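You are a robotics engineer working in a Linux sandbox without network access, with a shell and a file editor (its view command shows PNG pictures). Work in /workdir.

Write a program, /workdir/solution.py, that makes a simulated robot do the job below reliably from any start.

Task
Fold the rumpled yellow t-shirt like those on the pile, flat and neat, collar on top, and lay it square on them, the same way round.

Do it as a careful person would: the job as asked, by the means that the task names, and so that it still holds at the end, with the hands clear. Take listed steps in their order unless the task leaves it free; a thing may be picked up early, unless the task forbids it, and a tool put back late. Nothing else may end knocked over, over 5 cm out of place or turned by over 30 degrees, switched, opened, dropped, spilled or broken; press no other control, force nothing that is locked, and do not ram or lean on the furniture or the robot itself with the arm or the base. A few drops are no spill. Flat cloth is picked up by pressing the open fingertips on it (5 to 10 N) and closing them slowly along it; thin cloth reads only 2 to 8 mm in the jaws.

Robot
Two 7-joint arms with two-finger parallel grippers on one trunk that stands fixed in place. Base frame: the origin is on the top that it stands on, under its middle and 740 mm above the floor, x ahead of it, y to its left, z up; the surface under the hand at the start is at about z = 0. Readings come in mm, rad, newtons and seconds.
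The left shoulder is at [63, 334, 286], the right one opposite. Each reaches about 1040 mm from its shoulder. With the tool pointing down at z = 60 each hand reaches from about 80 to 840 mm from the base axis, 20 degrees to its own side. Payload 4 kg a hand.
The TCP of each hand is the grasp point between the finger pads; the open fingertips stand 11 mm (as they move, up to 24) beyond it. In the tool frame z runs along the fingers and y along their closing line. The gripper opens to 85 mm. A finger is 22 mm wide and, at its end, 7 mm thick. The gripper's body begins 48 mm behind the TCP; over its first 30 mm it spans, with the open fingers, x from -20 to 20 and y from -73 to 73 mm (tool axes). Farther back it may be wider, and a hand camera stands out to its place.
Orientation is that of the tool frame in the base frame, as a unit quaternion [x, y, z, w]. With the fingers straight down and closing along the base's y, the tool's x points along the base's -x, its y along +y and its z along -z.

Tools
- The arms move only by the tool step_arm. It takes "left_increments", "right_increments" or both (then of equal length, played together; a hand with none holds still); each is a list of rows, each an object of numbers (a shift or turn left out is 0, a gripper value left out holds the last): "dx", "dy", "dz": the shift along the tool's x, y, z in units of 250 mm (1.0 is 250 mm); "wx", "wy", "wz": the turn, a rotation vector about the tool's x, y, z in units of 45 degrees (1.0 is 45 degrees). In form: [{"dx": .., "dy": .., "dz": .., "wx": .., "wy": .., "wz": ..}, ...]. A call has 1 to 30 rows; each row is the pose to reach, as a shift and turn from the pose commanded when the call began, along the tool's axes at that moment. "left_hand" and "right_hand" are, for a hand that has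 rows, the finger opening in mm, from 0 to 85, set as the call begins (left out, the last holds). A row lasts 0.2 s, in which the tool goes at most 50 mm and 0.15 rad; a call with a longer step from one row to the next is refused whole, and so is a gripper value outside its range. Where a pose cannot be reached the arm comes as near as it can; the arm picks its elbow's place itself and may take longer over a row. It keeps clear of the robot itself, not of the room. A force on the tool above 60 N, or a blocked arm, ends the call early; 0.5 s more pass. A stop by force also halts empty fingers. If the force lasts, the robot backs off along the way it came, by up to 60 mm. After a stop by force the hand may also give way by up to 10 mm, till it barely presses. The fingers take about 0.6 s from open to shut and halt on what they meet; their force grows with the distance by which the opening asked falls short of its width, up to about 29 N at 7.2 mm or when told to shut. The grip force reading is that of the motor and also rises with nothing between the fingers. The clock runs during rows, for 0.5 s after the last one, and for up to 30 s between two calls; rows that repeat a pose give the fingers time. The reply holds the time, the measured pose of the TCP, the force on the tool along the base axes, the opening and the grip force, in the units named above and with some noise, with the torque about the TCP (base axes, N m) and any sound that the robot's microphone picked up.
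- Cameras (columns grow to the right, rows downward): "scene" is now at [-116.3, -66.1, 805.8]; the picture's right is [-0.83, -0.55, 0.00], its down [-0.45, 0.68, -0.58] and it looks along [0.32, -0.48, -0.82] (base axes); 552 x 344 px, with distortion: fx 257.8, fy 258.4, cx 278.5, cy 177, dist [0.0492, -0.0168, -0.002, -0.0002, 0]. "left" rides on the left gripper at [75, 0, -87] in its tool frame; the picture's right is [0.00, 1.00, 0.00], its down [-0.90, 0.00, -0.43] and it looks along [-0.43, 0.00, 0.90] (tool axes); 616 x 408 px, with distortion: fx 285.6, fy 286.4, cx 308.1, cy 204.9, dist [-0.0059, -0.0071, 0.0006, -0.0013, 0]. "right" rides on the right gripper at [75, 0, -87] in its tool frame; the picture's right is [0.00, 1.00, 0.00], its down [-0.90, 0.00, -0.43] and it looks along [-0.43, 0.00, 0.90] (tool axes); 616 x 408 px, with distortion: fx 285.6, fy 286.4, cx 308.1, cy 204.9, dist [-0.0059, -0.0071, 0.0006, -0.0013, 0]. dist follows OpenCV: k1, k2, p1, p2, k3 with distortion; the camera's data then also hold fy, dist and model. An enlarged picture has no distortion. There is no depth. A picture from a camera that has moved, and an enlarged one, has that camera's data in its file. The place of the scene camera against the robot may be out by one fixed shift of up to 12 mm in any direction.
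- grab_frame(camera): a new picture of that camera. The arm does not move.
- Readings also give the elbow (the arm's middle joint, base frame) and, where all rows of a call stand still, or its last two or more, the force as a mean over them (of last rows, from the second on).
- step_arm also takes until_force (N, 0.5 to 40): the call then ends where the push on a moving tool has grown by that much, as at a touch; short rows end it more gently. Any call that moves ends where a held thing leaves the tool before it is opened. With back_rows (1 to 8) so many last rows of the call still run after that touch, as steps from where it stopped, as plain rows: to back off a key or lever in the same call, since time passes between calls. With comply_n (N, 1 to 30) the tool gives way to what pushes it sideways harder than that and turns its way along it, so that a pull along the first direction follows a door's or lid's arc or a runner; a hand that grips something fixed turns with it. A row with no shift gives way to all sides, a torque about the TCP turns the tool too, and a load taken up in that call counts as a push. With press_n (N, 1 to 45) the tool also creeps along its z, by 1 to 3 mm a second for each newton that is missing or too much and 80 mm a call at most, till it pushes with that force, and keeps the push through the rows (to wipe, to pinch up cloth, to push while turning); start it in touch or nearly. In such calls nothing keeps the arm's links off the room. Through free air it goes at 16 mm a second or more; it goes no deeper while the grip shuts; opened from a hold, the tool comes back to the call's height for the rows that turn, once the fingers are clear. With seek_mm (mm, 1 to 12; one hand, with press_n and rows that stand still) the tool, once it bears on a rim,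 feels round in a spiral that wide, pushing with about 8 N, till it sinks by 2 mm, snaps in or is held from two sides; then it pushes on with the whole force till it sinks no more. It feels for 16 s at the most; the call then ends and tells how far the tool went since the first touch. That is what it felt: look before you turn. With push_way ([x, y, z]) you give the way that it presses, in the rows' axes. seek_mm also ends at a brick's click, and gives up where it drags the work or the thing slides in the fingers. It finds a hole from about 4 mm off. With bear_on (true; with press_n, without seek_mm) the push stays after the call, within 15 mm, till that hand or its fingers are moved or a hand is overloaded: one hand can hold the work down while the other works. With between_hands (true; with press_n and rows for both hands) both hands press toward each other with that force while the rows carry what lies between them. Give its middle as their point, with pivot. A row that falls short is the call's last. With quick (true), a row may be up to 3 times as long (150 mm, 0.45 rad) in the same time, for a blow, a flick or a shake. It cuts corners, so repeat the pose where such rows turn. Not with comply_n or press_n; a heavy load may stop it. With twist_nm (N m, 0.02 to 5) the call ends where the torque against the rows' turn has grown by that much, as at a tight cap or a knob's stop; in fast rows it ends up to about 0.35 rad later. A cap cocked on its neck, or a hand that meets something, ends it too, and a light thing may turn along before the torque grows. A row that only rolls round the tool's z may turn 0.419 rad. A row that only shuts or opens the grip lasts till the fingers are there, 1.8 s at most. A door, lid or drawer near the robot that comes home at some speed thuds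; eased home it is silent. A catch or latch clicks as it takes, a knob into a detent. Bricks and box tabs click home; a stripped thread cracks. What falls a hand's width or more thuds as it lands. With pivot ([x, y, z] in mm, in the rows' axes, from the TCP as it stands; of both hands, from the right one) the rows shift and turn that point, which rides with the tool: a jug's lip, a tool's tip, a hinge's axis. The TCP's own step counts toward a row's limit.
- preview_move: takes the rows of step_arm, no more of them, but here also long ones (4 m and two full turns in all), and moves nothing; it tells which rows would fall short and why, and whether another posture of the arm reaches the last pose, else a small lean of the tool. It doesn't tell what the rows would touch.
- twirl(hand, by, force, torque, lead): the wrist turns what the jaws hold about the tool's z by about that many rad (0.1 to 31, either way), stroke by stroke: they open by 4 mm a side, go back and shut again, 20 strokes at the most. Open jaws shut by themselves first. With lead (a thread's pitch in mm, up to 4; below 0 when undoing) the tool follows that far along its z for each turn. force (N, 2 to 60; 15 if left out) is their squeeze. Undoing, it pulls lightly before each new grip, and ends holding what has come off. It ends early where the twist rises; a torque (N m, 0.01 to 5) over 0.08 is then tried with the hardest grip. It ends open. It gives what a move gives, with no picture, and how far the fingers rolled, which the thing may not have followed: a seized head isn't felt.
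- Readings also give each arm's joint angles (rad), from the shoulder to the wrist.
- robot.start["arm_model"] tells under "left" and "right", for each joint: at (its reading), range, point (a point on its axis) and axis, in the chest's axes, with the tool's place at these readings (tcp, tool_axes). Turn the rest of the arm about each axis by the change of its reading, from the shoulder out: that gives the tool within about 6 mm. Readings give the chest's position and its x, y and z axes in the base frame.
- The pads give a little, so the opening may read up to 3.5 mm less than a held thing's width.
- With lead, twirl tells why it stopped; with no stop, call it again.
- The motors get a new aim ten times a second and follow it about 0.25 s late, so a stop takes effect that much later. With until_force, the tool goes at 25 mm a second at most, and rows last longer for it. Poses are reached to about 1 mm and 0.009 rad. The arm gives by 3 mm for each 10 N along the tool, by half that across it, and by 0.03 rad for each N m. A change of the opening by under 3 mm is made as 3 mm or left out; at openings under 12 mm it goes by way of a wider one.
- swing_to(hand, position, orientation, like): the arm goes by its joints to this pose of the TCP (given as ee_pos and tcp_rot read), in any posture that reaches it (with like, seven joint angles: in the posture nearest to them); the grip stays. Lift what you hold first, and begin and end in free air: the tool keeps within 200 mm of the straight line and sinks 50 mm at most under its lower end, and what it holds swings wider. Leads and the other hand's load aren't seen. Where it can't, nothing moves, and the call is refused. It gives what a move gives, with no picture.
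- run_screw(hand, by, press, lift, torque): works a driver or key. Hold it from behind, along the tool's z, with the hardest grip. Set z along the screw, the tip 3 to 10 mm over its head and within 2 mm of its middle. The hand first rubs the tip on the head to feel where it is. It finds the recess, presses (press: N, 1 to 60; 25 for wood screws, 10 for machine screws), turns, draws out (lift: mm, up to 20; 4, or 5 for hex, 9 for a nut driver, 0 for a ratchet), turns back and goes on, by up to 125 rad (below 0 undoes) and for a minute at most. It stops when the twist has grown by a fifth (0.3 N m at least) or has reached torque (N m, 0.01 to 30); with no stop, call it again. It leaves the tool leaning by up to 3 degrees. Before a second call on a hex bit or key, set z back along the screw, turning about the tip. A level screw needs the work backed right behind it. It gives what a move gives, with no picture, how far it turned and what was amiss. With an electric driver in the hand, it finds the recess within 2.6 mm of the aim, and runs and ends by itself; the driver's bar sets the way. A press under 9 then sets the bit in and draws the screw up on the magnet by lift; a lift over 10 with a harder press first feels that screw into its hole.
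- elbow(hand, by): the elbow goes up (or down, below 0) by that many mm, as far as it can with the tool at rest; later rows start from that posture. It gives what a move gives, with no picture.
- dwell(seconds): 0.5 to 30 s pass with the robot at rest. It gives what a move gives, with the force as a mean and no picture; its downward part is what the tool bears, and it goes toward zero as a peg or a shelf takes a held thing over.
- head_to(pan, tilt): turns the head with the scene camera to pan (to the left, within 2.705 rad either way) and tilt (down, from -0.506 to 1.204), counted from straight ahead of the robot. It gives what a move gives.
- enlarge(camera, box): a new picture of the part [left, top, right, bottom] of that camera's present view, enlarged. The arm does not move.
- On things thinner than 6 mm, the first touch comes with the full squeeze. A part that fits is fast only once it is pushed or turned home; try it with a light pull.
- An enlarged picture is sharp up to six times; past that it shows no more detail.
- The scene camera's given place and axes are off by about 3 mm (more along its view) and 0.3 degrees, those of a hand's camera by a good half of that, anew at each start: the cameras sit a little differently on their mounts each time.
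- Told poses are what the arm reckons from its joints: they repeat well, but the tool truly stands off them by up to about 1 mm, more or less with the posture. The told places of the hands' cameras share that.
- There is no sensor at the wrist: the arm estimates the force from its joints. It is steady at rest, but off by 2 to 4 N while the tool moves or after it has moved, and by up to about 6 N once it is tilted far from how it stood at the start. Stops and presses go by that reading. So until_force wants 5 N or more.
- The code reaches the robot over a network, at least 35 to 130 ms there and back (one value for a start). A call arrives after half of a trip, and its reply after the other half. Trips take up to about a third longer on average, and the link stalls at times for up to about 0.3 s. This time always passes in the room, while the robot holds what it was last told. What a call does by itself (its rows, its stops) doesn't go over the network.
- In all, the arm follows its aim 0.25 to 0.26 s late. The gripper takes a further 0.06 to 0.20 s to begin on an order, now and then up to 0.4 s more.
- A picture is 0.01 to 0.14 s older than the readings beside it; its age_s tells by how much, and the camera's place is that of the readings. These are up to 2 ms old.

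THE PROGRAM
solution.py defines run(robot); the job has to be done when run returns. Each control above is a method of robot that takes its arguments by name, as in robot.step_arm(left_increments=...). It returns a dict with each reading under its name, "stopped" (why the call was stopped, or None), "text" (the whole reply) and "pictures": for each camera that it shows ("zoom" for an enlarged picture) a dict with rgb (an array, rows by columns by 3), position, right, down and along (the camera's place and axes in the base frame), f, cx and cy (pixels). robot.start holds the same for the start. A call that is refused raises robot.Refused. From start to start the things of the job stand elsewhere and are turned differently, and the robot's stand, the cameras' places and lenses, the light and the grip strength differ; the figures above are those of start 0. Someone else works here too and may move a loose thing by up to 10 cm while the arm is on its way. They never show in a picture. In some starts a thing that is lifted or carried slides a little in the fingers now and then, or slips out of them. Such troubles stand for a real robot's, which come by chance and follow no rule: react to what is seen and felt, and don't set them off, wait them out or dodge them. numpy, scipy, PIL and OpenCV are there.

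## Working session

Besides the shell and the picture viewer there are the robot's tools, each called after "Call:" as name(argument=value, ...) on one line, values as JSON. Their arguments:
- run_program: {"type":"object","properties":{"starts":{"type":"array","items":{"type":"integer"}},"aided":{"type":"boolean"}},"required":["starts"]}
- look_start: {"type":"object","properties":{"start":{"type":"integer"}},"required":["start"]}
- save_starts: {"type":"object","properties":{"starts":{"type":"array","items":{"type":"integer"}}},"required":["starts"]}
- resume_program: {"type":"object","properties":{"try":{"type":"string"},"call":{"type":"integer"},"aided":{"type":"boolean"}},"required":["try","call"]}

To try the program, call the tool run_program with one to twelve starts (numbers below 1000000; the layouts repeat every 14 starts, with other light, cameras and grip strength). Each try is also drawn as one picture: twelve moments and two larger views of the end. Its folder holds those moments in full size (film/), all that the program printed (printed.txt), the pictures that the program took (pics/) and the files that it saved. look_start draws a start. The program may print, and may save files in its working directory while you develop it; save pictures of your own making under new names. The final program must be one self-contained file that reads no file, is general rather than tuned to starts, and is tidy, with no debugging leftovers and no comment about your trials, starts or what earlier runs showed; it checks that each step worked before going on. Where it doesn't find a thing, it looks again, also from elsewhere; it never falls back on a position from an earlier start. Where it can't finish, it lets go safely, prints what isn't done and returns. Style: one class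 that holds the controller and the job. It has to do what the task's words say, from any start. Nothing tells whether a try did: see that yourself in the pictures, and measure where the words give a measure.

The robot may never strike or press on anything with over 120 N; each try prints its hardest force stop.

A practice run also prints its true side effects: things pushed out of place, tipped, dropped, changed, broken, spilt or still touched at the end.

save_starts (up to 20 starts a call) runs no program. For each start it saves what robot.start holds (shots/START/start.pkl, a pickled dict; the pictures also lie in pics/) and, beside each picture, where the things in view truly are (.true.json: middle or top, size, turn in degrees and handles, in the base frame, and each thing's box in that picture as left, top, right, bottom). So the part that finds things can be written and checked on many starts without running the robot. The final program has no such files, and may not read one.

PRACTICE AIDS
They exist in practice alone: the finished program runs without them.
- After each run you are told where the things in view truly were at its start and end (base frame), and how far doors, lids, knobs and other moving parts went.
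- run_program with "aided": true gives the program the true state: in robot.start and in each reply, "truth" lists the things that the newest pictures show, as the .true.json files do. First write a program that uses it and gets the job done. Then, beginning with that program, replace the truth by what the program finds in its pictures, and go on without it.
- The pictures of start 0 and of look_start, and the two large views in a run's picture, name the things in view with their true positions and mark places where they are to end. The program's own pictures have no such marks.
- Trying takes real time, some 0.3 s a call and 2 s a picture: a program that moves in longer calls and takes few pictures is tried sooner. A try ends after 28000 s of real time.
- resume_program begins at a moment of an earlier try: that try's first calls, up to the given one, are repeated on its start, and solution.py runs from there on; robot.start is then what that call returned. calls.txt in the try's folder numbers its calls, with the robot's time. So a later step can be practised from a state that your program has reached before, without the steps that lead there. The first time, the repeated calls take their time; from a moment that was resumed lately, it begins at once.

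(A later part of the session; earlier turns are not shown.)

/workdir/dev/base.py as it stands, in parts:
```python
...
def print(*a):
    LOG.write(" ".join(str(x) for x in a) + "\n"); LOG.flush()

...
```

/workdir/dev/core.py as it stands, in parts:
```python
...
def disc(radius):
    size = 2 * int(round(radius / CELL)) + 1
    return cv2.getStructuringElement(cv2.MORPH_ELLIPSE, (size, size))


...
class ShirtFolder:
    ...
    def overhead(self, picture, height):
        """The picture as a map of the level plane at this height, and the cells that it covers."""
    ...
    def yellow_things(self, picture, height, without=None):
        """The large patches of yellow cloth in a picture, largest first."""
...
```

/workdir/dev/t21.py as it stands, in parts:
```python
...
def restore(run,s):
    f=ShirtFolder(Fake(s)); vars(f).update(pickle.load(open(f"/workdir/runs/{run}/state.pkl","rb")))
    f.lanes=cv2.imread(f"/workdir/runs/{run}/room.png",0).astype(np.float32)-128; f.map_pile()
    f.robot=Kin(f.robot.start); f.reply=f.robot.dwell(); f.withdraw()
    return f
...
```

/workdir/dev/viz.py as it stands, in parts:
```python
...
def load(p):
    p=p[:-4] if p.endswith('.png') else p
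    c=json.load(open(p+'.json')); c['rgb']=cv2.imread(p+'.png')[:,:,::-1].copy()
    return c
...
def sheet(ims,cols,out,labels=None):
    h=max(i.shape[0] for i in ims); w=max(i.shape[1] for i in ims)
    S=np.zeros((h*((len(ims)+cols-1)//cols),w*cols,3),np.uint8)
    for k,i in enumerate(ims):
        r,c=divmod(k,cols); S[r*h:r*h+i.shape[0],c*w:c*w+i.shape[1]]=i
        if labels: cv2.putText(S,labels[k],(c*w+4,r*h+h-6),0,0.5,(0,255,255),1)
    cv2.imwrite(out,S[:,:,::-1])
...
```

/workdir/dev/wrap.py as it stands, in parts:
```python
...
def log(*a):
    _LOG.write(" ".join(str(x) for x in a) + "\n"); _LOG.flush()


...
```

```bash
cd /workdir; cat dev/t21.py; echo ------; cat dev/wrap.py; echo -----; cat dev/job33.py; echo -----; cat dev/job35.py; echo ----; cat dev/mk2.sh; echo ----; cat dev/t14.py; echo ---; cat dev/moves.sh
```

```text
import sys,re; sys.path.insert(0,'/workdir/dev')
from smoke import *
def restore(run,s):
    f=ShirtFolder(Fake(s)); vars(f).update(pickle.load(open(f"/workdir/runs/{run}/state.pkl","rb")))
    f.lanes=cv2.imread(f"/workdir/runs/{run}/room.png",0).astype(np.float32)-128; f.map_pile()
    f.robot=Kin(f.robot.start); f.reply=f.robot.dwell(); f.withdraw()
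    return f
if __name__=='__main__':
    f=restore('035_start50',0)
    m=f.robot.start['arm_model']['left']; print(np.array(m['point']),np.array(m['axis']),m['at'],m['tcp'],f.shoulder)
    L=open('/workdir/runs/035_start50/log.txt').read()
    g=eval(re.findall(r'> lay_face_down \((\(\(.*\)\)), True, True',L)[0]); print(g)
    for tw in (False,True):
        p=f.plan_lift(*g[::-1],5,tw); print(p.cost)
        P=p.poses['left'][p.marks[2]-1:p.marks[4]+1]
        sp,c,j=f.posture('left',P); print(np.c_[P,c,j,norm(sp[:,7]-f.shoulder['left'])])
------


# ---------------------------------------------------------------- development only
import time as _time, traceback as _tb, pickle as _pk
np.set_printoptions(precision=2, suppress=True, linewidth=220)
_LOG = open("log.txt", "w")
_T0 = _time.time()
def log(*a):
    _LOG.write(" ".join(str(x) for x in a) + "\n"); _LOG.flush()


class Spy:
    def __init__(self, robot):
        self._r, self.start, self.Refused, self.n, self.t, self.pics = robot, robot.start, robot.Refused, 0, 0, 0
    def __getattr__(self, name):
        def call(**k):
            self.n += 1
            try:
                r = getattr(self._r, name)(**k)
            except self.Refused as e:
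                log("  REFUSED", name, str(e)[:400]); raise
            if "left_ee_pos" in r:
                self.t = r["time"]
                hs = [h for h in HANDS if h + "_increments" in k or k.get("hand") == h]
                opt = {a: b for a, b in k.items() if not a.endswith("_increments") and a not in ("position", "orientation", "like")}
                log(f"  #{self.n} [{r['time']:.1f}] {name[:4]}", len(k.get(hs[0] + "_increments", [])) if hs else "", opt,
                    *(f"|{h[0]} {np.round(r[h+'_ee_pos']).astype(int).tolist()} F={r[h+'_ft_force']} w={r[h+'_width']} g={r[h+'_gripper_force']} j={np.round(r[h+'_joint angles'],1).tolist()}" for h in hs),
                    ("STOPPED " + str(r["stopped"])) if r["stopped"] else "")
                note = [l for l in r["text"].split("\n") if not l.startswith(("left_", "right_", "time", "chest", "head", "left joints", "right joints", "stops so far"))]
                if note: log("    NOTE", str(note)[:500])
            elif r.get("pictures"):
                log(f"  #{self.n} picture", k)
                t = r.get("truth")
                if t:
                    t = t["things"] if isinstance(t, dict) else t
                    for o in t:
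                        if o["name"] == "yellow t-shirt" and o.get("own_corners"):
                            log("    TRUTH", np.array(o["own_corners"], int).tolist(), np.array(o["neck"], int).tolist(), o.get("lies_open"), o.get("top_z"))
                        elif o["name"].startswith("folded") and o.get("centre"):
                            log("    TRUTH pile", o["centre"], o["yaw"])
            return r
        return call


def _brief(x):
    if isinstance(x, SimpleNamespace):
        return "{" + " ".join(f"{k}={_brief(v)}" for k, v in vars(x).items() if k in ("cost", "point", "fill", "area", "middle", "squareness", "ink", "box", "sides", "top", "hem", "sleeves")) + "}"
    if isinstance(x, (tuple, list)):
        return "(" + ", ".join(_brief(v) for v in x[:9]) + ")"
    if isinstance(x, np.ndarray):
        return str(x) if x.size < 13 else f"arr(max {abs(x).max():.0f})"
    if isinstance(x, dict):
        return "dict"
    return f"{x:.2f}" if isinstance(x, (float, np.floating)) else str(x)


def _traced(name):
    plain = getattr(ShirtFolder, name)
    static = isinstance(ShirtFolder.__dict__[name], staticmethod)
    def method(self, *a, **k):
        if name not in QUIET: log(f"[{self.robot.t:.0f}s {_time.time() - _T0:.0f}r] > {name}", _brief(a))
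        try:
            out = plain(*a, **k) if static else plain(self, *a, **k)
        except Trouble as e:
            log("  TROUBLE in", name, e); raise
        if out is not None: log(f"   < {name}", _brief(out))
        if name == "find_shirt": self.shot(out)
        if name in ("survey", "choose_work_place", "locate_pile", "measure_pile"):
            log("   state", self.pile, self.work, self.work_middle)
        if name == "choose_work_place":
            _pk.dump({k: getattr(self, k) for k in ("pile", "work", "work_middle")}, open("state.pkl", "wb"))
            cv2.imwrite("room.png", np.clip(self.lanes + 128, 0, 255).astype(np.uint8))
        if name in ("pinch", "finish_lay"): log("   poses", {h: p[a[0].marks[3 if name == "pinch" else -4]] for h, p in a[0].poses.items()})
        return out
    return method


class Dev(ShirtFolder):
    shots = 0
    def shot(self, thing):
        self.shots += 1
        v = thing.view.astype(np.uint8).copy()
        px = lambda p: tuple(int(round(a)) for a in (np.asarray(p)[:2] - ORIGIN) / CELL)
        for p in thing.outline[::3]: v[px(p)[::-1]] = (255, 255, 255)
        for t in ShirtFolder.tips(thing): cv2.line(v, px(t.point), px(t.point + 25 * unit(t.line)), (255, 0, 0), 1)
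        for h in HANDS:
            cv2.circle(v, px(self.shoulder[h]), 23, (0, 255, 255), 1)
        cv2.circle(v, px((0, 0)), 25, (0, 255, 255), 1)
        cx, cy = px(thing.middle)
        v = cv2.getRectSubPix(v, (340, 340), (cx, cy)).transpose(1, 0, 2)[::-1, ::-1, ::-1].copy()
        cv2.putText(v, f"{self.shots} t={self.robot.t:.0f} #{self.robot.n} {np.round(thing.middle).astype(int)}", (3, 13), 0, 0.42, (255, 255, 255))
        cv2.imwrite(f"shot{self.shots:02d}.png", v)


QUIET = ("tips", "find_shoulders", "find_hem", "flaws", "fit", "plan_lift", "overlap")
for _name in ("survey locate_pile measure_pile choose_work_place find_shirt tips find_hem find_shoulders flaws overlap draw_out lay_face_down choose_pair pinch lift lay_down finish_lay "
              "let_go spread_out smooth open_up fold_sides fold_in_half check_packet push slide choose_route stack fold turn_over misfit clear_pile return_pile attempt").split():
    if _name in ShirtFolder.__dict__:
        setattr(Dev, _name, _traced(_name))


def restore(f, run):
    vars(f).update(_pk.load(open(f"/workdir/runs/{run}/state.pkl", "rb")))
    f.lanes = cv2.imread(f"/workdir/runs/{run}/room.png", 0).astype(np.float32) - 128
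    f.map_pile()


def peek(f, hand):
    """Head picture of a hand."""
    p = f.pose[hand][:3] - [0, 0, 100]
    f.robot.head_to(pan=float(bearing(p)), tilt=float(np.arctan2(806 - p[2], norm(p[:2]))))
    f.robot.enlarge(camera="scene", box=[166, 87, 386, 257])


def run(robot):
    try:
        job(Dev(Spy(robot)))
    except BaseException:
        log(_tb.format_exc()); print(_tb.format_exc().splitlines()[-1])
    log("END", _time.time() - _T0)


-----
def job(f):
    global ATTEMPTS, LIFTS
    ATTEMPTS, LIFTS = 1, 12
    f.do_job()
    f.look_at(f.pile.frame[:2], 400, 400)
-----
def job(f):
    global ATTEMPTS
    ATTEMPTS = 2
    mode = int(abs(f.robot.start["pictures"]["scene"]["f"]) * 10) % 3
    log("MODE", mode)
    if mode == 0:
        plain = f.check_packet
        def check(toward):
            out = plain(toward)
            if not f.failures and f.robot.t < 520: raise Trouble("forced packet")
            return out
        f.check_packet = check
    else:
        plain = f.misfit
        def misfit():
            out = plain()
            return 99 if not f.failures and f.robot.t < 640 else out
        f.misfit = misfit
    f.do_job()
    f.look_at(f.pile.frame[:2], 400, 400)
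----
#!/bin/bash
# usage: mk2.sh <<< 'def job(f): ...'
cd /workdir; python3 - <<'P' > solution.py
s=open('dev/core.py').read()
print(s[:s.index("\n\ndef run(robot)")]+open('dev/wrap.py').read())
P
cat >> solution.py; python3 -m py_compile solution.py
----
import sys; sys.path.insert(0,'dev')
from smoke import *
ims=[]
for s in map(int,sys.argv[1:]):
    f,heap,pic=setup(s); f.robot=Kin(f.robot.start); f.reply=f.robot.dwell(); f.withdraw()
    t=time.time(); f.choose_work_place(); print(s,'work',f.work,'mid',f.work_middle,round(time.time()-t),[round(c) for c in f.work_costs(f.work)])
    im=f.overhead(pic,0)[0].astype(np.uint8).copy(); im[f.room<0]//=2
    cv2.polylines(im,[np.array([px(p) for p in to_table(f.work,f.pattern())])],True,(255,255,255),1)
    def fin(plan,middle):
        e=[P[plan.marks[-4]][:2] for P in plan.poses.values()]
        print('     cost',round(plan.cost),'ends',np.round(e).tolist(),'mid',np.round(middle),round(time.time()-t,1))
        c=tuple(int(x) for x in np.random.randint(80,255,3))
        cv2.polylines(im,[np.array([px(p) for p in (*e,2.2*middle-1.2*np.mean(e,0))])],True,c,1)
    f.finish_lay=fin
    def hang(span):
        g=[(*(f.work_middle+[0,k*span/2]),TOUCH_Z,k*1.2) for k in (1,-1)]
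        p=f.plan_lift(*g); f.pose={h:P[-1] for h,P in p.poses.items()}; return round(p.cost)
    angles=np.pi/2+np.linspace(-1.2,1.2,9)
    for span in (240,330,420,440,520):
        print('  span',span,hang(span)); t=time.time()
        f.lay_down(span,330 if span>430 else 420,[(a,a+k*np.pi/2) for a in angles for k in (1,-1)])
    for name,ang,sg,L,at in (('sh direct',np.linspace(.1,np.pi-.1,11),-1,390,1),('hem ind',np.array([-0.25,0,0.15,np.pi-.15,np.pi,np.pi+.25]),-1,430,0),('sh ind',np.array([-0.25,0,0.15,np.pi-.15,np.pi,np.pi+.25]),1,390,1)):
        print('  ',name,hang(285)); t=time.time(); f.lay_down(285,L,list(zip(ang,ang+sg*np.pi/2)),at)
    f.withdraw(); heap.depth=depth_map(heap.mask); t=time.time()
    def pin(plan,o):
        (h,P),=plan.poses.items(); print('   draw',h,round(plan.cost),P[plan.marks[3]],P[plan.marks[-4]],round(time.time()-t)); raise Trouble
    f.pinch=pin
    with suppress(Trouble): f.draw_out(f.choose_tip(heap,f.tips(heap)))
    print(f.shirt_at)
    ims.append(cv2.resize(up(im),None,fx=0.8,fy=0.8))
sheet(ims,3,f'v/s{sys.argv[1]}.png')
---
#!/bin/bash
for d in /workdir/runs/$1_*; do echo "== $(basename $d): $(grep -E '< (smooth|open_up|misfit)|TROUBLE|> (fold_sides|stack|clear_pile)' $d/log.txt | sed -E 's/ +< (smooth) /S:/; s/ +< open_up //; s/, onto the working place| to work/W/; s/ +< misfit /misfit=/; s/.*> (fold_sides|stack|clear_pile).*/\1/; s/ +TROUBLE in ([a-z_]+).*/!\1/' | tr '\n' ' ') $(tail -1 $d/log.txt | cut -c1-9)"; done
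```

```bash
cd /workdir; cat dev/smoke.py; dev/moves.sh 035; cat dev/shots.py; ls runs/035_start48 | head -50; cat dev/dry.py
```

```text
import sys; sys.path.insert(0,'dev')
from off import *
class Kin:
    class Refused(Exception): pass
    def __init__(s,start):
        s.start=start; s.r=dict(start); s.r['stopped']=None; s.r['text']=''; s.n=0
    def out(s): s.n+=1; return dict(s.r)
    def dwell(s,**k): return s.out()
    def swing_to(s,hand,position,orientation,like):
        s.r[hand+'_ee_pos']=position; s.r[hand+'_tcp_rot']=orientation; return s.out()
    def step_arm(s,**k):
        for h in HANDS:
            rows=k.get(h+'_increments')
            if not rows: continue
            assert 1<=len(rows)<=30
            a=np.array([[r[c] for c in ('dx','dy','dz','wx','wy','wz')] for r in rows])*([250]*3+[np.pi/4]*3)
            b=np.vstack([np.zeros(6),a]); q=3 if k.get('quick') else 1
            assert norm(np.diff(b[:,:3],axis=0)).max()<=50*q,'long row'
            R=Rotation.from_rotvec(b[:,3:]); assert (R[:-1].inv()*R[1:]).magnitude().max()<=0.15*q,'turn row'
            T=Rotation.from_quat(s.r[h+'_tcp_rot'])
            s.r[h+'_ee_pos']=(np.array(s.r[h+'_ee_pos'])+T.apply(a[-1,:3])).tolist(); s.r[h+'_tcp_rot']=(T*R[-1]).as_quat().tolist()
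            if h+'_hand' in k: s.r[h+'_width']=max(k[h+'_hand'],3); s.r[h+'_gripper_force']=25 if k[h+'_hand']<1 else 0
        return s.out()
def synth(f,poly,ink=0,emblem=None):
    mask=np.zeros(GRID[::-1],np.uint8); cv2.fillPoly(mask,[np.round((poly-ORIGIN)/CELL).astype(np.int32)],1)
    c=cv2.findContours(mask,cv2.RETR_EXTERNAL,cv2.CHAIN_APPROX_NONE)[0][0]; outline=ORIGIN+CELL*c[:,0]; box=cv2.minAreaRect(outline.astype(np.float32))
    return SimpleNamespace(mask=mask,outline=outline,area=mask.sum()*4,box=box,view=np.dstack([mask*200.]*3),middle=np.array(cv2.minEnclosingCircle(outline.astype(np.float32))[0]),squareness=mask.sum()*4/np.prod(box[1]),ink=ink,emblem=emblem,depth=depth_map(mask))
WORK={0:(198,216,-1.19),4:(136,224,-1.13),11:(246,224,-1.25),2:(184,8,0.56),7:(182,-8,0.69)}
if __name__=='__main__':
  for s in map(int,sys.argv[1:]):
    f,heap,pic=setup(s); f.robot=Kin(f.robot.start); f.reply=f.robot.dwell()
    f.work=np.array(WORK[s],float); f.work_middle=to_table(f.work,(0,200)); f.withdraw()
    rect=np.array([(-1,-1),(1,-1),(1,1),(-1,1)])*[94.5,114.5]
    seq=[lambda:synth(f,to_table(f.work,f.pattern()))]*4+[lambda:synth(f,to_table(f.work,f.pattern(94))),lambda:synth(f,to_table(f.work,f.pattern(94,94))),
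         lambda:synth(f,to_table(f.work,rect+[0,315])),lambda:synth(f,to_table(np.array([*f.shirt_at,f.toward]),rect),3000,f.shirt_at)]
    f.find_shirt=lambda *a:seq.pop(0)()
    cp=f.check_packet
    def check(t): f.toward=t; return cp(t)
    f.check_packet=check
    fo=f.fold
    def fold(plan,o,w): print('  fold',w,round(plan.cost,1),list(plan.poses),round(time.time()-t0)); fo(plan,o,w)
    f.fold=fold
    t0=time.time()
    f.flat_enough=lambda fl,lift:(print('  flaws',fl),lift>=3)[1] or seq.insert(0,seq[0])
    f.find_shirt=lambda *a:seq[0]()
    sh=f.spread_out(); print(s,'spread',round(time.time()-t0),f.robot.n)
    seq=seq[-4:]; f.find_shirt=lambda *a:seq.pop(0)()
    strip=f.fold_sides(*sh); p=f.turn_over(*f.fold_in_half(*strip)); print('  packet at',p[1],'pile',f.pile.frame); f.stack(*p); print(s,'done',round(time.time()-t0),f.robot.n)
== 035_start42: tip pair hemW fold_sides !pinch !fold !fold_sides !attempt S:hemW fold_sides stack misfit=11.56  END 1860.
== 035_start43: tip pair hemW S:shoulders S:hemW fold_sides !fold_in_half !attempt tip pair pair S:shoulders S:hemW fold_sides stack !choose_route !stack !attempt  END 3262.
== 035_start44: tip pair pair S:hemW S:hemW S:shoulders S:hemW fold_sides !fold_in_half !attempt tip pair pair S:hemW fold_sides stack misfit=28.36 !attempt  END 3556.
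== 035_start45: tip pair hemW S:hemW fold_sides !fold_in_half !attempt tip pair pair pair tip pair hemW fold_sides stack misfit=17.26  END 3740.
== 035_start46: tip pair !pinch !lift !open_up tip pair pair S:shoulders S:hemW S:shoulders S:hemW fold_sides !pinch !fold !fold_sides !attempt S:hemW fold_sides !pinch !fold !fold_sides !attempt  END 3246.
== 035_start47: tip pair pair S:shoulders S:hemW S:hemW S:shoulders S:hemW fold_sides stack misfit=12.00  END 2845.
== 035_start48: tip pair pair pair tip pair pair pair tip pair pair pair tip pair !spread_out !attempt tip pair pair !pinch !lift !open_up tip pair pair pair S:shoulders S:hemW fold_sides stack misfit=11.60  END 5131.
== 035_start49: tip pair pair shoulders S:hemW fold_sides !check_packet !fold_in_half !attempt tip pair pair S:shoulders S:hemW fold_sides stack misfit=10.02  END 3423.
== 035_start50: tip pair hemW !pinch !lift !lay_face_down !smooth S:shoulders S:hemW fold_sides stack misfit=13.57 !attempt clear_pile tip pair pair pair tip pair !lift !open_up tip pair pair S:shoulders S:hemW fold_sides stack misfit=19.04  END 4921.
== 035_start51: tip pair hemW !pinch !lift !lay_face_down !smooth S:shoulders S:hemW fold_sides stack misfit=7.19 !attempt clear_pile tip pair hemW shoulders S:hemW fold_sides stack misfit=6.77  END 3720.
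== 035_start52: tip pair pair hemW fold_sides !check_packet !fold_in_half !attempt tip pair pair !pinch !lift !lay_face_down !open_up tip pair pair pair hemW !pinch !lift !lay_face_down !smooth S:shoulders S:hemW fold_sides stack misfit=6.27  END 4350.
== 035_start53: tip pair hemW S:hem S:shoulders S:hemW fold_sides stack misfit=13.22 !attempt clear_pile tip pair pair S:hemW S:hemW fold_sides stack misfit=9.80  END 4089.
import sys,glob,cv2,numpy as np
rows=[]
sc=float(sys.argv[1]); cols=int(sys.argv[2])
for d in sys.argv[3:]:
    fs=sorted(glob.glob(f'/workdir/runs/{d}/shot*.png'))
    ims=[cv2.resize(cv2.imread(f),None,fx=sc,fy=sc,interpolation=cv2.INTER_AREA) for f in fs]
    if not ims: continue
    cv2.putText(ims[0],d,(3,ims[0].shape[0]-6),0,0.5,(0,255,255),1)
    while len(ims)%cols: ims.append(np.zeros_like(ims[0]))
    rows+=[np.hstack(ims[i:i+cols]) for i in range(0,len(ims),cols)]
cv2.imwrite('/workdir/v/s.png',np.vstack(rows))
calls.txt
film
film.png
log.txt
pics
printed.txt
room.png
shot01.png
shot02.png
shot03.png
shot04.png
shot05.png
shot06.png
shot07.png
shot08.png
shot09.png
shot10.png
shot11.png
shot12.png
shot13.png
shot14.png
shot15.png
shot16.png
shot17.png
shot18.png
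shot19.png
shot20.png
shot21.png
shot22.png
shot23.png
shot24.png
shot25.png
shot26.png
shot27.png
shot28.png
solution.py
state.pkl
"""Runs solution.py's job on the kinematic fake with scripted sights. usage: dry.py start [attempts]"""
import sys,os; sys.path.insert(0,'/workdir/dev')
from smoke import *
os.makedirs(f'/tmp/dry{sys.argv[1]}',exist_ok=True); os.chdir(f'/tmp/dry{sys.argv[1]}')
import importlib.util
sp=importlib.util.spec_from_file_location('sol','/workdir/solution.py'); sol=importlib.util.module_from_spec(sp); sp.loader.exec_module(sol)
s=int(sys.argv[1])
g,heap,pic=setup(s)
k=Kin(g.robot.start); k.head_to=lambda **a:k.out(); k.enlarge=lambda **a:{}; k.grab_frame=lambda camera:{'pictures':{camera:pic}}
f=sol.Dev(sol.Spy(k)) if hasattr(sol,'Dev') else sol.ShirtFolder(k)
rect=np.array([(-1,-1),(1,-1),(1,1),(-1,1)])*[92,111]
S=pickle.load(open('/tmp/samples.pkl','rb')); rnd=np.random.default_rng(s)
def survey():
    f.pile=g.pile; f.lanes=g.lanes; f.map_pile(); f.shirt_at=heap.middle
f.survey=survey
n=[0]; bad=[int(sys.argv[2]) if len(sys.argv)>2 else 0]
def find(height=5,view=0):
    n[0]+=1; i=n[0]
    if height==16: n[0]=0; return synth(f,to_table(f.work,rect+[0,319]))
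    if height==8: f.k=getattr(f,'k',0)+1; return synth(f,to_table(f.work,f.pattern(94,1000 if f.k%2 else 94)))
    if i==1: return synth(f,heap.outline)
    if i<6:
        q=S[rnd.integers(len(S))]; return synth(f,q[2]-q[7]+f.work_middle,q[3],q[4])
    return synth(f,to_table(f.work,f.pattern()))
f.find_shirt=find
def view(near,top,without=None,back=130):
    f.look_at(near,400,back); fr=f.pile.frame+[*rnd.normal(0,4,2),0.02]
    off=0
    if f.laden and bad[0]: bad[0]-=1; off=40
    return pic,synth(f,to_table(fr,rect),4700,to_table(fr,f.pile.emblem+off))
f.view_pile=view; f.yellow_things=lambda *a:[]
if len(sys.argv)>2: f.do_job()
else: sol.job(f)
if hasattr(sol,'Dev'):
    sol._LOG.flush()
    print(''.join(l[:150].rstrip('\n')+'\n' for l in open('log.txt') if ' > ' in l and any(w in l for w in ('draw_out','lay_face','choose_pair','fold ','push','turn_over','clear','let_go')) or 'TROUBLE' in l))
```

```bash
cd /workdir; rm -f v/s.png; python3 dev/shots.py 0.8 7 035_start48; grep -E '> (lift|lay_down|draw_out|choose_pair)|< lift|poses' runs/035_start48/log.txt | cut -c1-230 | head -120
```

```text
[64s 147r] > draw_out ((383.50, -409.85, 28, 1.22))
   poses {'right': array([ 383.5 , -409.85,   28.  ,    2.79,   -0.  ,    0.  ])}
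[111s 362r] > choose_pair (({point=[240. 136.] fill=0.31}, {point=[268.   4.] fill=0.32}, {point=[360. 236.] fill=0.34}, {point=[448. 108.] fill=0.40}, {point=[386.  -4.] fill=0.42}), None)
[111s 362r] > lift ({cost=3.82}, 38, 6)
   poses {'left': array([351.97, 218.78,  28.  ,   2.71,  -0.  ,   0.  ]), 'right': array([282.55,  16.21,  28.  ,   5.41,   0.  ,   0.  ])}
   < lift 248.70
[138s 506r] > lay_down (248.70, 420)
   poses {'left': array([488.  , 132.35,  32.  ,   3.04,   0.3 ,   0.  ]), 'right': array([ 491.  , -116.35,   32.  ,    5.75,    0.15,    0.  ])}
[166s 575r] > choose_pair (({point=[ 506. -122.] fill=0.27}, {point=[248. 172.] fill=0.30}, {point=[330. 220.] fill=0.34}, {point=[244.  44.] fill=0.35}, {point=[516. 142.] fill=0.39}, {point=[382. -60.] fill=0.43}), [[ 488.    13
[166s 575r] > lift ({cost=13.42}, 38, 6)
   poses {'left': array([261.96, 158.81,  28.  ,   0.96,   0.08,   0.11]), 'right': array([ 495.67, -105.1 ,   28.  ,    3.4 ,    0.27,    0.07])}
   < lift 455.80
[195s 666r] > lay_down (455.80, 330)
   poses {'left': array([491.  , 163.9 ,  32.  ,   0.27,   0.15,   0.  ]), 'right': array([ 491.  , -294.9 ,   32.  ,    2.67,    0.15,    0.15])}
[228s 747r] > choose_pair (({point=[490. 130.] fill=0.16}, {point=[ 482. -284.] fill=0.25}, {point=[ 408. -116.] fill=0.28}, {point=[442.  72.] fill=0.30}, {point=[514.  46.] fill=0.31}, {point=[426.  18.] fill=0.36}, {point=[528.
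[228s 747r] > lift ({cost=5.42}, 38, 6)
   poses {'left': array([493.57, 111.29,  28.  ,   0.26,   0.07,   0.02]), 'right': array([ 424.45, -125.5 ,   28.  ,    4.19,    0.  ,   -0.  ])}
   < lift 366.81
[254s 866r] > lay_down (366.81, 420)
   poses {'left': array([491.  , 167.4 ,  32.  ,   0.54,   0.15,   0.  ]), 'right': array([ 491.  , -199.4 ,   32.  ,    4.47,    0.15,    0.  ])}
[292s 962r] > draw_out ((514.70, -31.29, 28, -1.40))
   poses {'left': array([510.56, -32.02,  28.  ,   0.17,   0.21,   0.04])}
[344s 1179r] > choose_pair (({point=[472. 220.] fill=0.20}, {point=[456. 306.] fill=0.22}, {point=[252.  38.] fill=0.26}, {point=[348.  42.] fill=0.40}, {point=[274. 188.] fill=0.41}, {point=[406. 298.] fill=0.42}, {point=[452.  8
[344s 1180r] > lift ({cost=3.88}, 38, 6)
   poses {'left': array([437.65, 301.08,  28.  ,   1.83,  -0.  ,   0.  ]), 'right': array([266.55,  50.21,  28.  ,   5.41,   0.  ,   0.  ])}
   < lift 342.40
[367s 1321r] > lay_down (342.40, 420)
   poses {'left': array([491.  , 155.2 ,  32.  ,   2.43,   0.15,   0.  ]), 'right': array([ 494.  , -187.2 ,   32.  ,    5.96,    0.  ,    0.  ])}
[398s 1442r] > choose_pair (({point=[ 518. -178.] fill=0.28}, {point=[528.  -2.] fill=0.29}, {point=[392. 102.] fill=0.29}, {point=[512.  78.] fill=0.33}, {point=[466.  98.] fill=0.33}, {point=[364.  30.] fill=0.36}, {point=[516. 
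[398s 1442r] > lift ({cost=6.53}, 38, 6)
   poses {'left': array([402.9 ,  86.44,  28.  ,   3.75,   0.  ,  -0.  ]), 'right': array([ 498.41, -175.05,   28.  ,    4.28,    0.12,    0.25])}
   < lift 306.91
[420s 1572r] > lay_down (306.91, 420)
   poses {'left': array([485.  , 155.45,  32.  ,   3.4 ,   0.45,   0.3 ]), 'right': array([ 488.  , -142.45,   32.  ,    3.92,    0.3 ,   -0.15])}
[450s 1718r] > choose_pair (({point=[ 490. -160.] fill=0.24}, {point=[320. -14.] fill=0.31}, {point=[332. 170.] fill=0.34}, {point=[438. 202.] fill=0.36}, {point=[534. 158.] fill=0.37}, {point=[268.  44.] fill=0.40}), [[ 485.    1
[450s 1718r] > lift ({cost=3.08}, 38, 6)
   poses {'left': array([286.35,  48.92,  28.  ,   1.83,   0.  ,   0.  ]), 'right': array([ 493.87, -141.19,   28.  ,    5.93,    0.13,   -0.05])}
   < lift 355.80
[476s 1836r] > lay_down (355.80, 420)
   poses {'left': array([491.  , 161.9 ,  32.  ,   1.  ,   0.15,   0.  ]), 'right': array([ 491.  , -193.9 ,   32.  ,    5.1 ,    0.15,    0.  ])}
[508s 1964r] > draw_out ((305.66, 65.07, 28, 1.66))
   poses {'left': array([305.66,  65.07,  28.  ,   3.23,   0.  ,  -0.  ])}
[554s 2167r] > choose_pair (({point=[404. -94.] fill=0.26}, {point=[ 376. -174.] fill=0.33}, {point=[324. 190.] fill=0.33}, {point=[ 272. -222.] fill=0.37}, {point=[ 352. -224.] fill=0.37}, {point=[ 250. -126.] fill=0.37}, {point=
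[554s 2167r] > lift ({cost=3.94}, 38, 6)
   poses {'left': array([319.08, 171.65,  28.  ,   2.88,  -0.  ,   0.  ]), 'right': array([ 342.5 , -207.55,   28.  ,    3.67,    0.  ,    0.  ])}
   < lift 449.30
[576s 2273r] > lay_down (449.30, 330)
   poses {'left': array([485.39, 174.62,  32.  ,   2.52,   0.15,   0.  ]), 'right': array([ 355.61, -254.62,   32.  ,    3.31,    0.  ,    0.  ])}
[609s 2379r] > choose_pair (({point=[498. 168.] fill=0.28}, {point=[ 414. -126.] fill=0.31}, {point=[ 390. -218.] fill=0.32}, {point=[ 270. -200.] fill=0.36}, {point=[ 358. -266.] fill=0.36}, {point=[250.  26.] fill=0.38}), [[ 485
[609s 2379r] > lift ({cost=4.86}, 38, 6)
   poses {'left': array([480.85, 159.71,  28.  ,   2.09,   0.03,  -0.06]), 'right': array([267.85,  19.5 ,  28.  ,   4.36,   0.  ,  -0.  ])}
   < lift 274.70
[635s 2533r] > lay_down (274.70, 420)
   poses {'left': array([488.  , 142.35,  32.  ,   3.08,   0.3 ,   0.15]), 'right': array([ 491.  , -129.35,   32.  ,    5.36,    0.15,    0.  ])}
[673s 2656r] > choose_pair (({point=[ 256. -158.] fill=0.29}, {point=[502. 138.] fill=0.34}, {point=[258. -94.] fill=0.37}, {point=[ 376. -194.] fill=0.38}, {point=[532. -76.] fill=0.39}, {point=[ 532. -142.] fill=0.40}), [[ 488. 
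[673s 2657r] > lift ({cost=8.19}, 38, 6)
   poses {'left': array([490.16, 122.56,  28.  ,   2.71,   0.19,  -0.09]), 'right': array([ 272.55, -106.21,   28.  ,    4.01,    0.  ,   -0.  ])}
   < lift 381.11
[698s 2813r] > lay_down (381.11, 420)
   poses {'left': array([485.  , 168.55,  32.  ,   3.47,   0.45,   0.3 ]), 'right': array([ 491.  , -206.55,   32.  ,    4.8 ,    0.15,    0.  ])}
[729s 2919r] > draw_out ((492.92, 127.65, 28, 1.83))
   poses {'left': array([490.21, 126.92,  28.  ,   0.26,   0.14,   0.04])}
[780s 3135r] > choose_pair (({point=[408. -44.] fill=0.27}, {point=[442. 354.] fill=0.28}, {point=[492. 116.] fill=0.32}, {point=[236. 110.] fill=0.35}, {point=[298.  -4.] fill=0.36}, {point=[502. 166.] fill=0.42}, {point=[490. 30
[780s 3135r] > lift ({cost=2.36}, 38, 6)
   poses {'left': array([442.  , 335.  ,  28.  ,   3.14,  -0.  ,   0.  ]), 'right': array([398.5 , -27.55,  28.  ,   3.67,   0.  ,   0.  ])}
   < lift 471.40
[806s 3276r] > lay_down (471.40, 330)
   poses {'left': array([352.35, 257.17,  32.  ,   3.56,   0.  ,   0.  ]), 'right': array([ 488.65, -193.17,   32.  ,    4.08,    0.15,    0.  ])}
[840s 3356r] > draw_out ((363.97, 236.78, 28, 1.13))
   poses {'left': array([363.97, 236.78,  28.  ,   2.71,  -0.  ,   0.  ])}
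[876s 3464r] > choose_pair (({point=[286. 134.] fill=0.20}, {point=[408. 146.] fill=0.23}, {point=[ 356. -236.] fill=0.36}, {point=[440. -26.] fill=0.37}, {point=[226. -76.] fill=0.39}, {point=[ 306. -232.] fill=0.42}), None)
[876s 3464r] > lift ({cost=2.09}, 38, 6)
   poses {'left': array([289.3 , 115.29,  28.  ,   3.32,   0.  ,  -0.  ]), 'right': array([ 342.56, -222.56,   28.  ,    3.93,    0.  ,    0.  ])}
   < lift 364.50
[896s 3546r] > lay_down (364.50, 420)
   poses {'left': array([488.  , 160.25,  32.  ,   3.16,   0.3 ,   0.3 ]), 'right': array([ 491.  , -201.25,   32.  ,    3.77,    0.15,    0.15])}
[923s 3628r] > choose_pair (({point=[ 480. -226.] fill=0.26}, {point=[354.  86.] fill=0.32}, {point=[530. 174.] fill=0.33}, {point=[396. 128.] fill=0.35}, {point=[418. 174.] fill=0.37}, {point=[460. 202.] fill=0.40}), [[ 488.    1
[923s 3629r] > lift ({cost=7.26}, 38, 6)
   poses {'left': array([370.45,  76.5 ,  28.  ,   1.05,   0.  ,  -0.  ]), 'right': array([ 475.8 , -207.  ,   28.  ,    3.14,    0.21,   -0.  ])}
   < lift 340.40
[949s 3707r] > lay_down (340.40, 420)
   poses {'left': array([491.  , 154.2 ,  32.  ,   0.69,   0.15,   0.  ]), 'right': array([ 488.  , -183.2 ,   32.  ,    2.78,    0.3 ,   -0.15])}
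[988s 3784r] > choose_pair (({point=[ 530. -200.] fill=0.27}, {point=[522. 206.] fill=0.30}, {point=[434. 196.] fill=0.31}, {point=[346.  72.] fill=0.33}, {point=[ 342. -132.] fill=0.34}, {point=[ 412. -162.] fill=0.43}), [[ 491. 
[988s 3784r] > lift ({cost=15.96}, 38, 6)
[1030s 3814r] > draw_out ((509.97, 190.78, 28, 1.13))
   poses {'right': array([501.09, 194.92,  28.  ,   5.85,   0.44,  -0.21])}
[1082s 3914r] > choose_pair (({point=[ 450. -108.] fill=0.25}, {point=[256. 144.] fill=0.32}, {point=[332. 288.] fill=0.33}, {point=[ 320. -116.] fill=0.37}, {point=[270. -62.] fill=0.43}), None)
[1082s 3915r] > lift ({cost=4.12}, 38, 6)
   poses {'left': array([341.3 , 271.37,  28.  ,   3.58,  -0.06,  -0.03]), 'right': array([434.44, -97.1 ,  28.  ,   4.1 ,   0.  ,   0.  ])}
   < lift 426.70
[1105s 3977r] > lay_down (426.70, 420)
   poses {'left': array([464.  , 194.35,  32.  ,   3.33,   0.3 ,   0.15]), 'right': array([ 467.  , -235.35,   32.  ,    3.86,    0.15,    0.3 ])}
[1133s 4032r] > choose_pair (({point=[446. 186.] fill=0.17}, {point=[370. 146.] fill=0.20}, {point=[ 500. -216.] fill=0.28}, {point=[490. 210.] fill=0.29}, {point=[ 348. -156.] fill=0.31}, {point=[358.  80.] fill=0.38}, {point=[33
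[1133s 4032r] > lift ({cost=4.15}, 38, 6)
   poses {'left': array([464.73, 189.21,  28.  ,   1.74,   0.  ,   0.  ]), 'right': array([ 364.45, -146.5 ,   28.  ,    5.24,    0.  ,    0.  ])}
   < lift 395.40
[1162s 4121r] > lay_down (395.40, 420)
   poses {'left': array([470.  , 181.7 ,  32.  ,   2.03,   0.  ,   0.  ]), 'right': array([ 467.  , -213.7 ,   32.  ,    5.52,    0.15,    0.  ])}
[1195s 4190r] > choose_pair (({point=[460. 194.] fill=0.17}, {point=[394. 138.] fill=0.23}, {point=[482. 148.] fill=0.25}, {point=[ 478. -242.] fill=0.26}, {point=[280.  30.] fill=0.32}, {point=[344. 102.] fill=0.34}, {point=[ 500
[1195s 4191r] > lift ({cost=4.92}, 38, 6)
   poses {'left': array([298.71,  33.3 ,  28.  ,   1.75,   0.  ,   0.  ]), 'right': array([ 459.22, -235.69,   28.  ,    4.1 ,    0.16,    0.23])}
   < lift 358.60
[1218s 4252r] > lay_down (358.60, 420)
   poses {'left': array([  41.88, -143.03,   32.  ,    2.39,   -0.15,    0.  ]), 'right': array([ 373.12, -272.97,   32.  ,    4.75,    0.  ,    0.  ])}
[1244s 4310r] > lift ({cost=2.49}, 32, 0)
   poses {'left': array([268.38, 124.5 ,  28.  ,   3.49,  -0.07,  -0.02]), 'right': array([ 78.52, -69.51,  28.  ,   4.39,  -0.02,  -0.07])}
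   < lift 263.46
[1268s 4369r] > lay_down (263.46, 390, ((0.10, -1.47), (0.39, -1.18), (0.69, -0.88), (0.98, -0.59), (1.28, -0.29), (1.57, 0.00), (1.86, 0.29), (2.16, 0.59), (2.45, 0.88)), 1)
   poses {'left': array([491.  , 139.73,  32.  ,   4.26,   0.15,   0.  ]), 'right': array([ 491.  , -123.73,   32.  ,    5.16,    0.15,    0.  ])}
[1294s 4428r] > lift ({cost=14.46}, 32, 0)
   poses {'left': array([146.75, 135.38,  28.  ,   1.59,  -0.  ,   0.14]), 'right': array([ 152.22, -143.63,   28.  ,    4.73,    0.  ,   -0.21])}
   < lift 281.06
   poses {'left': array([353.77, 247.03,  32.  ,   0.37,   0.  ,   0.  ]), 'right': array([ 87.05, 158.4 ,  32.  ,   3.46,   0.  ,   0.  ])}
   poses {'left': array([354.86, 236.18,  28.  ,   1.93,  -0.  ,   0.  ]), 'right': array([512.95, -27.6 ,  28.  ,   5.07,   0.05,  -0.13])}
   poses {'left': array([106.54, 147.78,  28.  ,   1.9 ,  -0.07,   0.2 ]), 'right': array([ 160.67, -153.48,   28.  ,    5.04,    0.09,   -0.27])}
   poses {'left': array([285.37, 229.17,  28.  ,   3.49,  -0.29,  -0.21]), 'right': array([145.4 , 177.78,  28.  ,   3.49,   0.23,  -0.02])}
   poses {'left': array([359.99,  27.2 ,  28.  ,   3.49,  -0.16,  -0.18]), 'right': array([215.77, -35.76,  28.  ,   3.49,   0.3 ,  -0.02])}
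```

View /workdir/v/s.png

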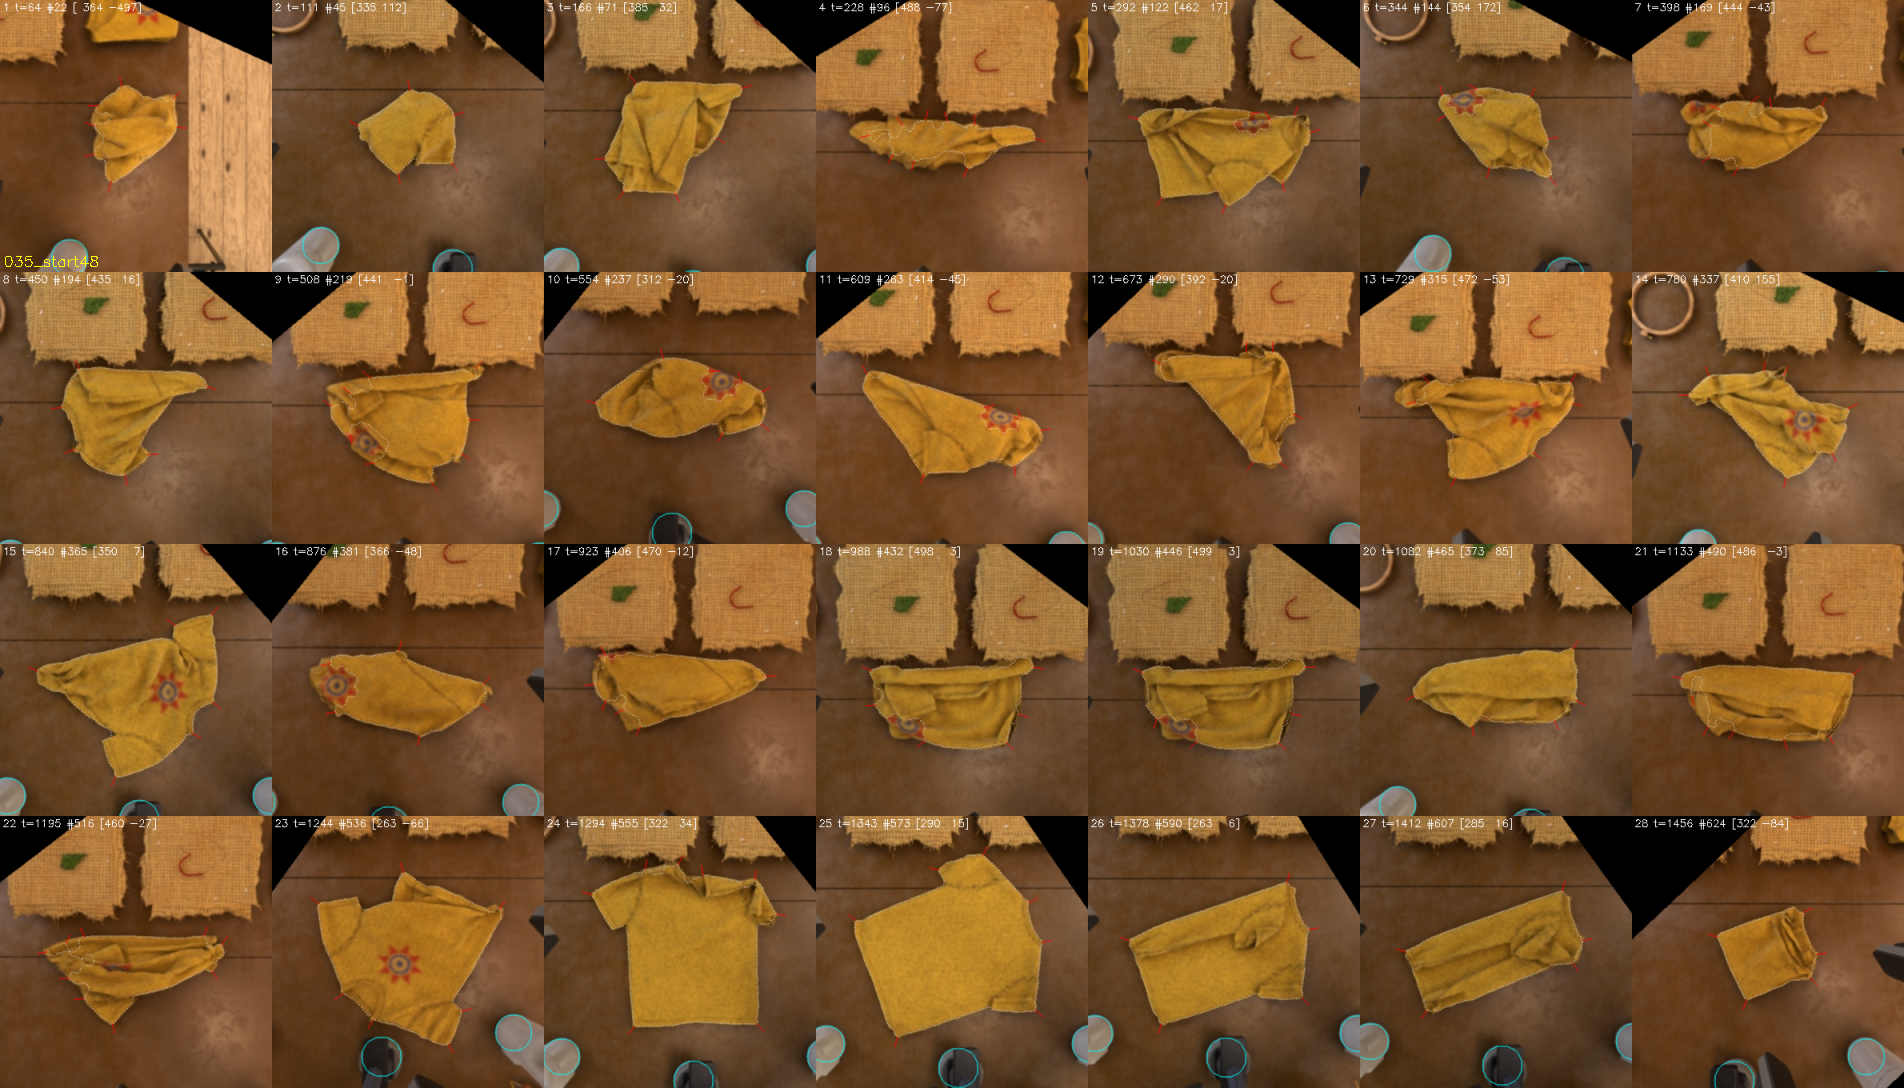

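```bash
cd /workdir; cat dev/off.py; ls runs/035_start48/pics | head -70 | tr '\n' ' '; grep -n "picture" runs/035_start48/log.txt | head -12
```

```text
import sys,pickle,time; sys.path.insert(0,'/workdir/dev')
from viz import *
import core
from core import *
np.set_printoptions(precision=2,suppress=True,linewidth=200)
class Fake:
    def __init__(s,n): s.start=pickle.load(open(f'/workdir/shots/{n%14}/start.pkl','rb'))
    def dwell(s,**k): return s.start
def setup(s,talk=False):
    f=ShirtFolder(Fake(s))
    pic=load(sorted(glob.glob(f'/workdir/runs/009_start{s}/pics/*_scene.png'))[-1])
    th=f.yellow_things(pic,30)
    if talk: print(s,[(np.round(t.middle),int(t.area),round(float(t.squareness),2),t.ink) for t in th])
    pile=max(th,key=lambda t:t.ink); heap=min(th,key=lambda t:t.ink)
    fr,size=f.packet_frame(pile,bearing(np.array(pile.box[0])-pile.emblem))
    tr=json.load(open(f'/workdir/shots/{s}/pics/000_scene.true.json'))['things']
    fr[:2]=[o for o in tr if o['name'].startswith('folded')][0]['centre'][:2]
    f.pile=SimpleNamespace(frame=fr,size=np.array([185.,223]),top=38,ink=4700,emblem=np.array([0,-35.]))
    if talk: print(fr,size)
    f.map_table(pic,heap); f.shirt_at=heap.middle
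    return f,heap,pic
def up(v,x0=-150,x1=990,y0=-800,y1=860):
    i=lambda a,o:int((a-o)/2)
    return np.ascontiguousarray(v[i(y0,-1000):i(y1,-1000),i(x0,-250):i(x1,-250)].transpose(1,0,2)[::-1,::-1])
def px(p): return tuple(int(round(a)) for a in (np.asarray(p)[:2]-ORIGIN)/CELL)
000_left.json 000_left.png 000_right.json 000_right.png 000_scene.json 000_scene.png 009_scene.json 009_scene.png 015_right.json 015_right.png 021_right.json 021_right.png 027_right.json 027_right.png 049_right.json 049_right.png 057_left.json 057_left.png 084_left.json 084_left.png 090_left.json 090_left.png 114_right.json 114_right.png 119_right.json 119_right.png 143_right.json 143_right.png 149_left.json 149_left.png 169_left.json 169_left.png 175_left.json 175_left.png 197_right.json 197_right.png 202_right.json 202_right.png 224_left.json 224_left.png 229_left.json 229_left.png 251_right.json 251_right.png 256_right.json 256_right.png 276_right.json 276_right.png 297_left.json 297_left.png 304_right.json 304_right.png 326_left.json 326_left.png 333_right.json 333_right.png 354_right.json 354_right.png 359_right.json 359_right.png 377_left.json 377_left.png 382_left.json 382_left.png 405_right.json 405_right.png 412_left.json 412_left.png 428_right.json 428_right.png 8:  #6 picture {'camera': 'scene'}
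15:  #11 picture {'camera': 'right'}
23:  #16 picture {'camera': 'right'}
36:  #21 picture {'camera': 'right'}
63:  #38 picture {'camera': 'right'}
70:  #44 picture {'camera': 'left'}
109:  #65 picture {'camera': 'left'}
115:  #70 picture {'camera': 'left'}
154:  #90 picture {'camera': 'right'}
160:  #95 picture {'camera': 'right'}
199:  #115 picture {'camera': 'right'}
206:  #121 picture {'camera': 'left'}
```

```bash
cd /workdir; cat dev/viz.py; cat > dev/t22.py <<'E'
import sys; sys.path.insert(0,'/workdir/dev')
from t21 import *
f=restore('035_start48',6)
ims=[]
for n in sys.argv[1:]:
    pic=load(glob.glob(f'/workdir/runs/035_start48/pics/{n}_*.png')[0])
    view,seen=f.overhead(pic,5)
    red, green, blue = cv2.split(np.log(cv2.GaussianBlur(view, (0, 0), 0.7) + 12))
    y = (green - blue - 0.5 * (red - green) + 0.25 * (green - 5)) * (red > green + 0.04)
    level = cv2.erode(cv2.GaussianBlur(y, (0, 0), 3), disc(20)).max(); print(n,level)
    c=lambda v:up(v,150,800,-450,350)
    im=view.astype(np.uint8)
    for t in f.yellow_things(pic,5):
        for p in t.outline[::2]: im[px(p)[::-1]]=(255,255,255)
    g=lambda a:cv2.applyColorMap(np.clip(a*255,0,255).astype(np.uint8),cv2.COLORMAP_TURBO)[...,::-1]
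    ims+=[c(im),c(g(y/1.2)),c(g((green-blue)/1.5)),c(g((red-green)/0.8))]
sheet(ims,4,'v/s.png')
E
rm -f v/s.png; export OMP_NUM_THREADS=1; python3 dev/t22.py 119 202 149
```

```text
import json, sys, glob, os, numpy as np, cv2
def load(p):
    p=p[:-4] if p.endswith('.png') else p
    c=json.load(open(p+'.json')); c['rgb']=cv2.imread(p+'.png')[:,:,::-1].copy()
    return c
def project(c,P):
    R=np.array([c['right'],c['down'],c['along']],float)
    q=(np.asarray(P,float)-np.array(c['position']))@R.T
    z=np.maximum(q[...,2],1e-3)
    x,y=q[...,0]/z,q[...,1]/z
    k1,k2,p1,p2,k3=c.get('dist',[0]*5)
    r2=np.minimum(x*x+y*y,2.5); g=1+k1*r2+k2*r2*r2+k3*r2**3
    xd=x*g+2*p1*x*y+p2*(r2+2*x*x); yd=y*g+p1*(r2+2*y*y)+2*p2*x*y
    return np.stack([c['f']*xd+c['cx'],c.get('fy',c['f'])*yd+c['cy']],-1)
def ortho(c,x0,x1,y0,y1,z=5,res=1.0,grid=True):
    xs=np.arange(x1,x0,-res); ys=np.arange(y1,y0,-res)
    X,Y=np.meshgrid(xs,ys,indexing='ij')
    uv=project(c,np.stack([X,Y,np.full_like(X,z)],-1)).astype(np.float32)
    im=cv2.remap(c['rgb'],uv[...,0],uv[...,1],cv2.INTER_CUBIC)
    if grid:
        for x in range(int(np.ceil(x0/100))*100,int(x1),100):
            r=int((x1-x)/res); im[r:r+1,::4]=255; cv2.putText(im,str(x),(2,r-2),0,0.4,(255,255,255))
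        for y in range(int(np.ceil(y0/100))*100,int(y1),100):
            r=int((y1-y)/res); im[::4,r:r+1]=255; cv2.putText(im,str(y),(r+2,10),0,0.4,(255,255,255))
    return im
def sheet(ims,cols,out,labels=None):
    h=max(i.shape[0] for i in ims); w=max(i.shape[1] for i in ims)
    S=np.zeros((h*((len(ims)+cols-1)//cols),w*cols,3),np.uint8)
    for k,i in enumerate(ims):
        r,c=divmod(k,cols); S[r*h:r*h+i.shape[0],c*w:c*w+i.shape[1]]=i
        if labels: cv2.putText(S,labels[k],(c*w+4,r*h+h-6),0,0.5,(0,255,255),1)
    cv2.imwrite(out,S[:,:,::-1])
if __name__=='__main__':
    fs=sorted(f for d in sys.argv[3:] for f in glob.glob(d))
    sc=float(sys.argv[2])
    sheet([cv2.resize(cv2.imread(f)[:,:,::-1],None,fx=sc,fy=sc,interpolation=cv2.INTER_AREA) for f in fs],int(sys.argv[1]),'/workdir/v/s.png',[f.replace('runs/','').replace('pics/','')[:-4] for f in fs])
119 1.0233177
202 1.010043
149 0.8757628
```

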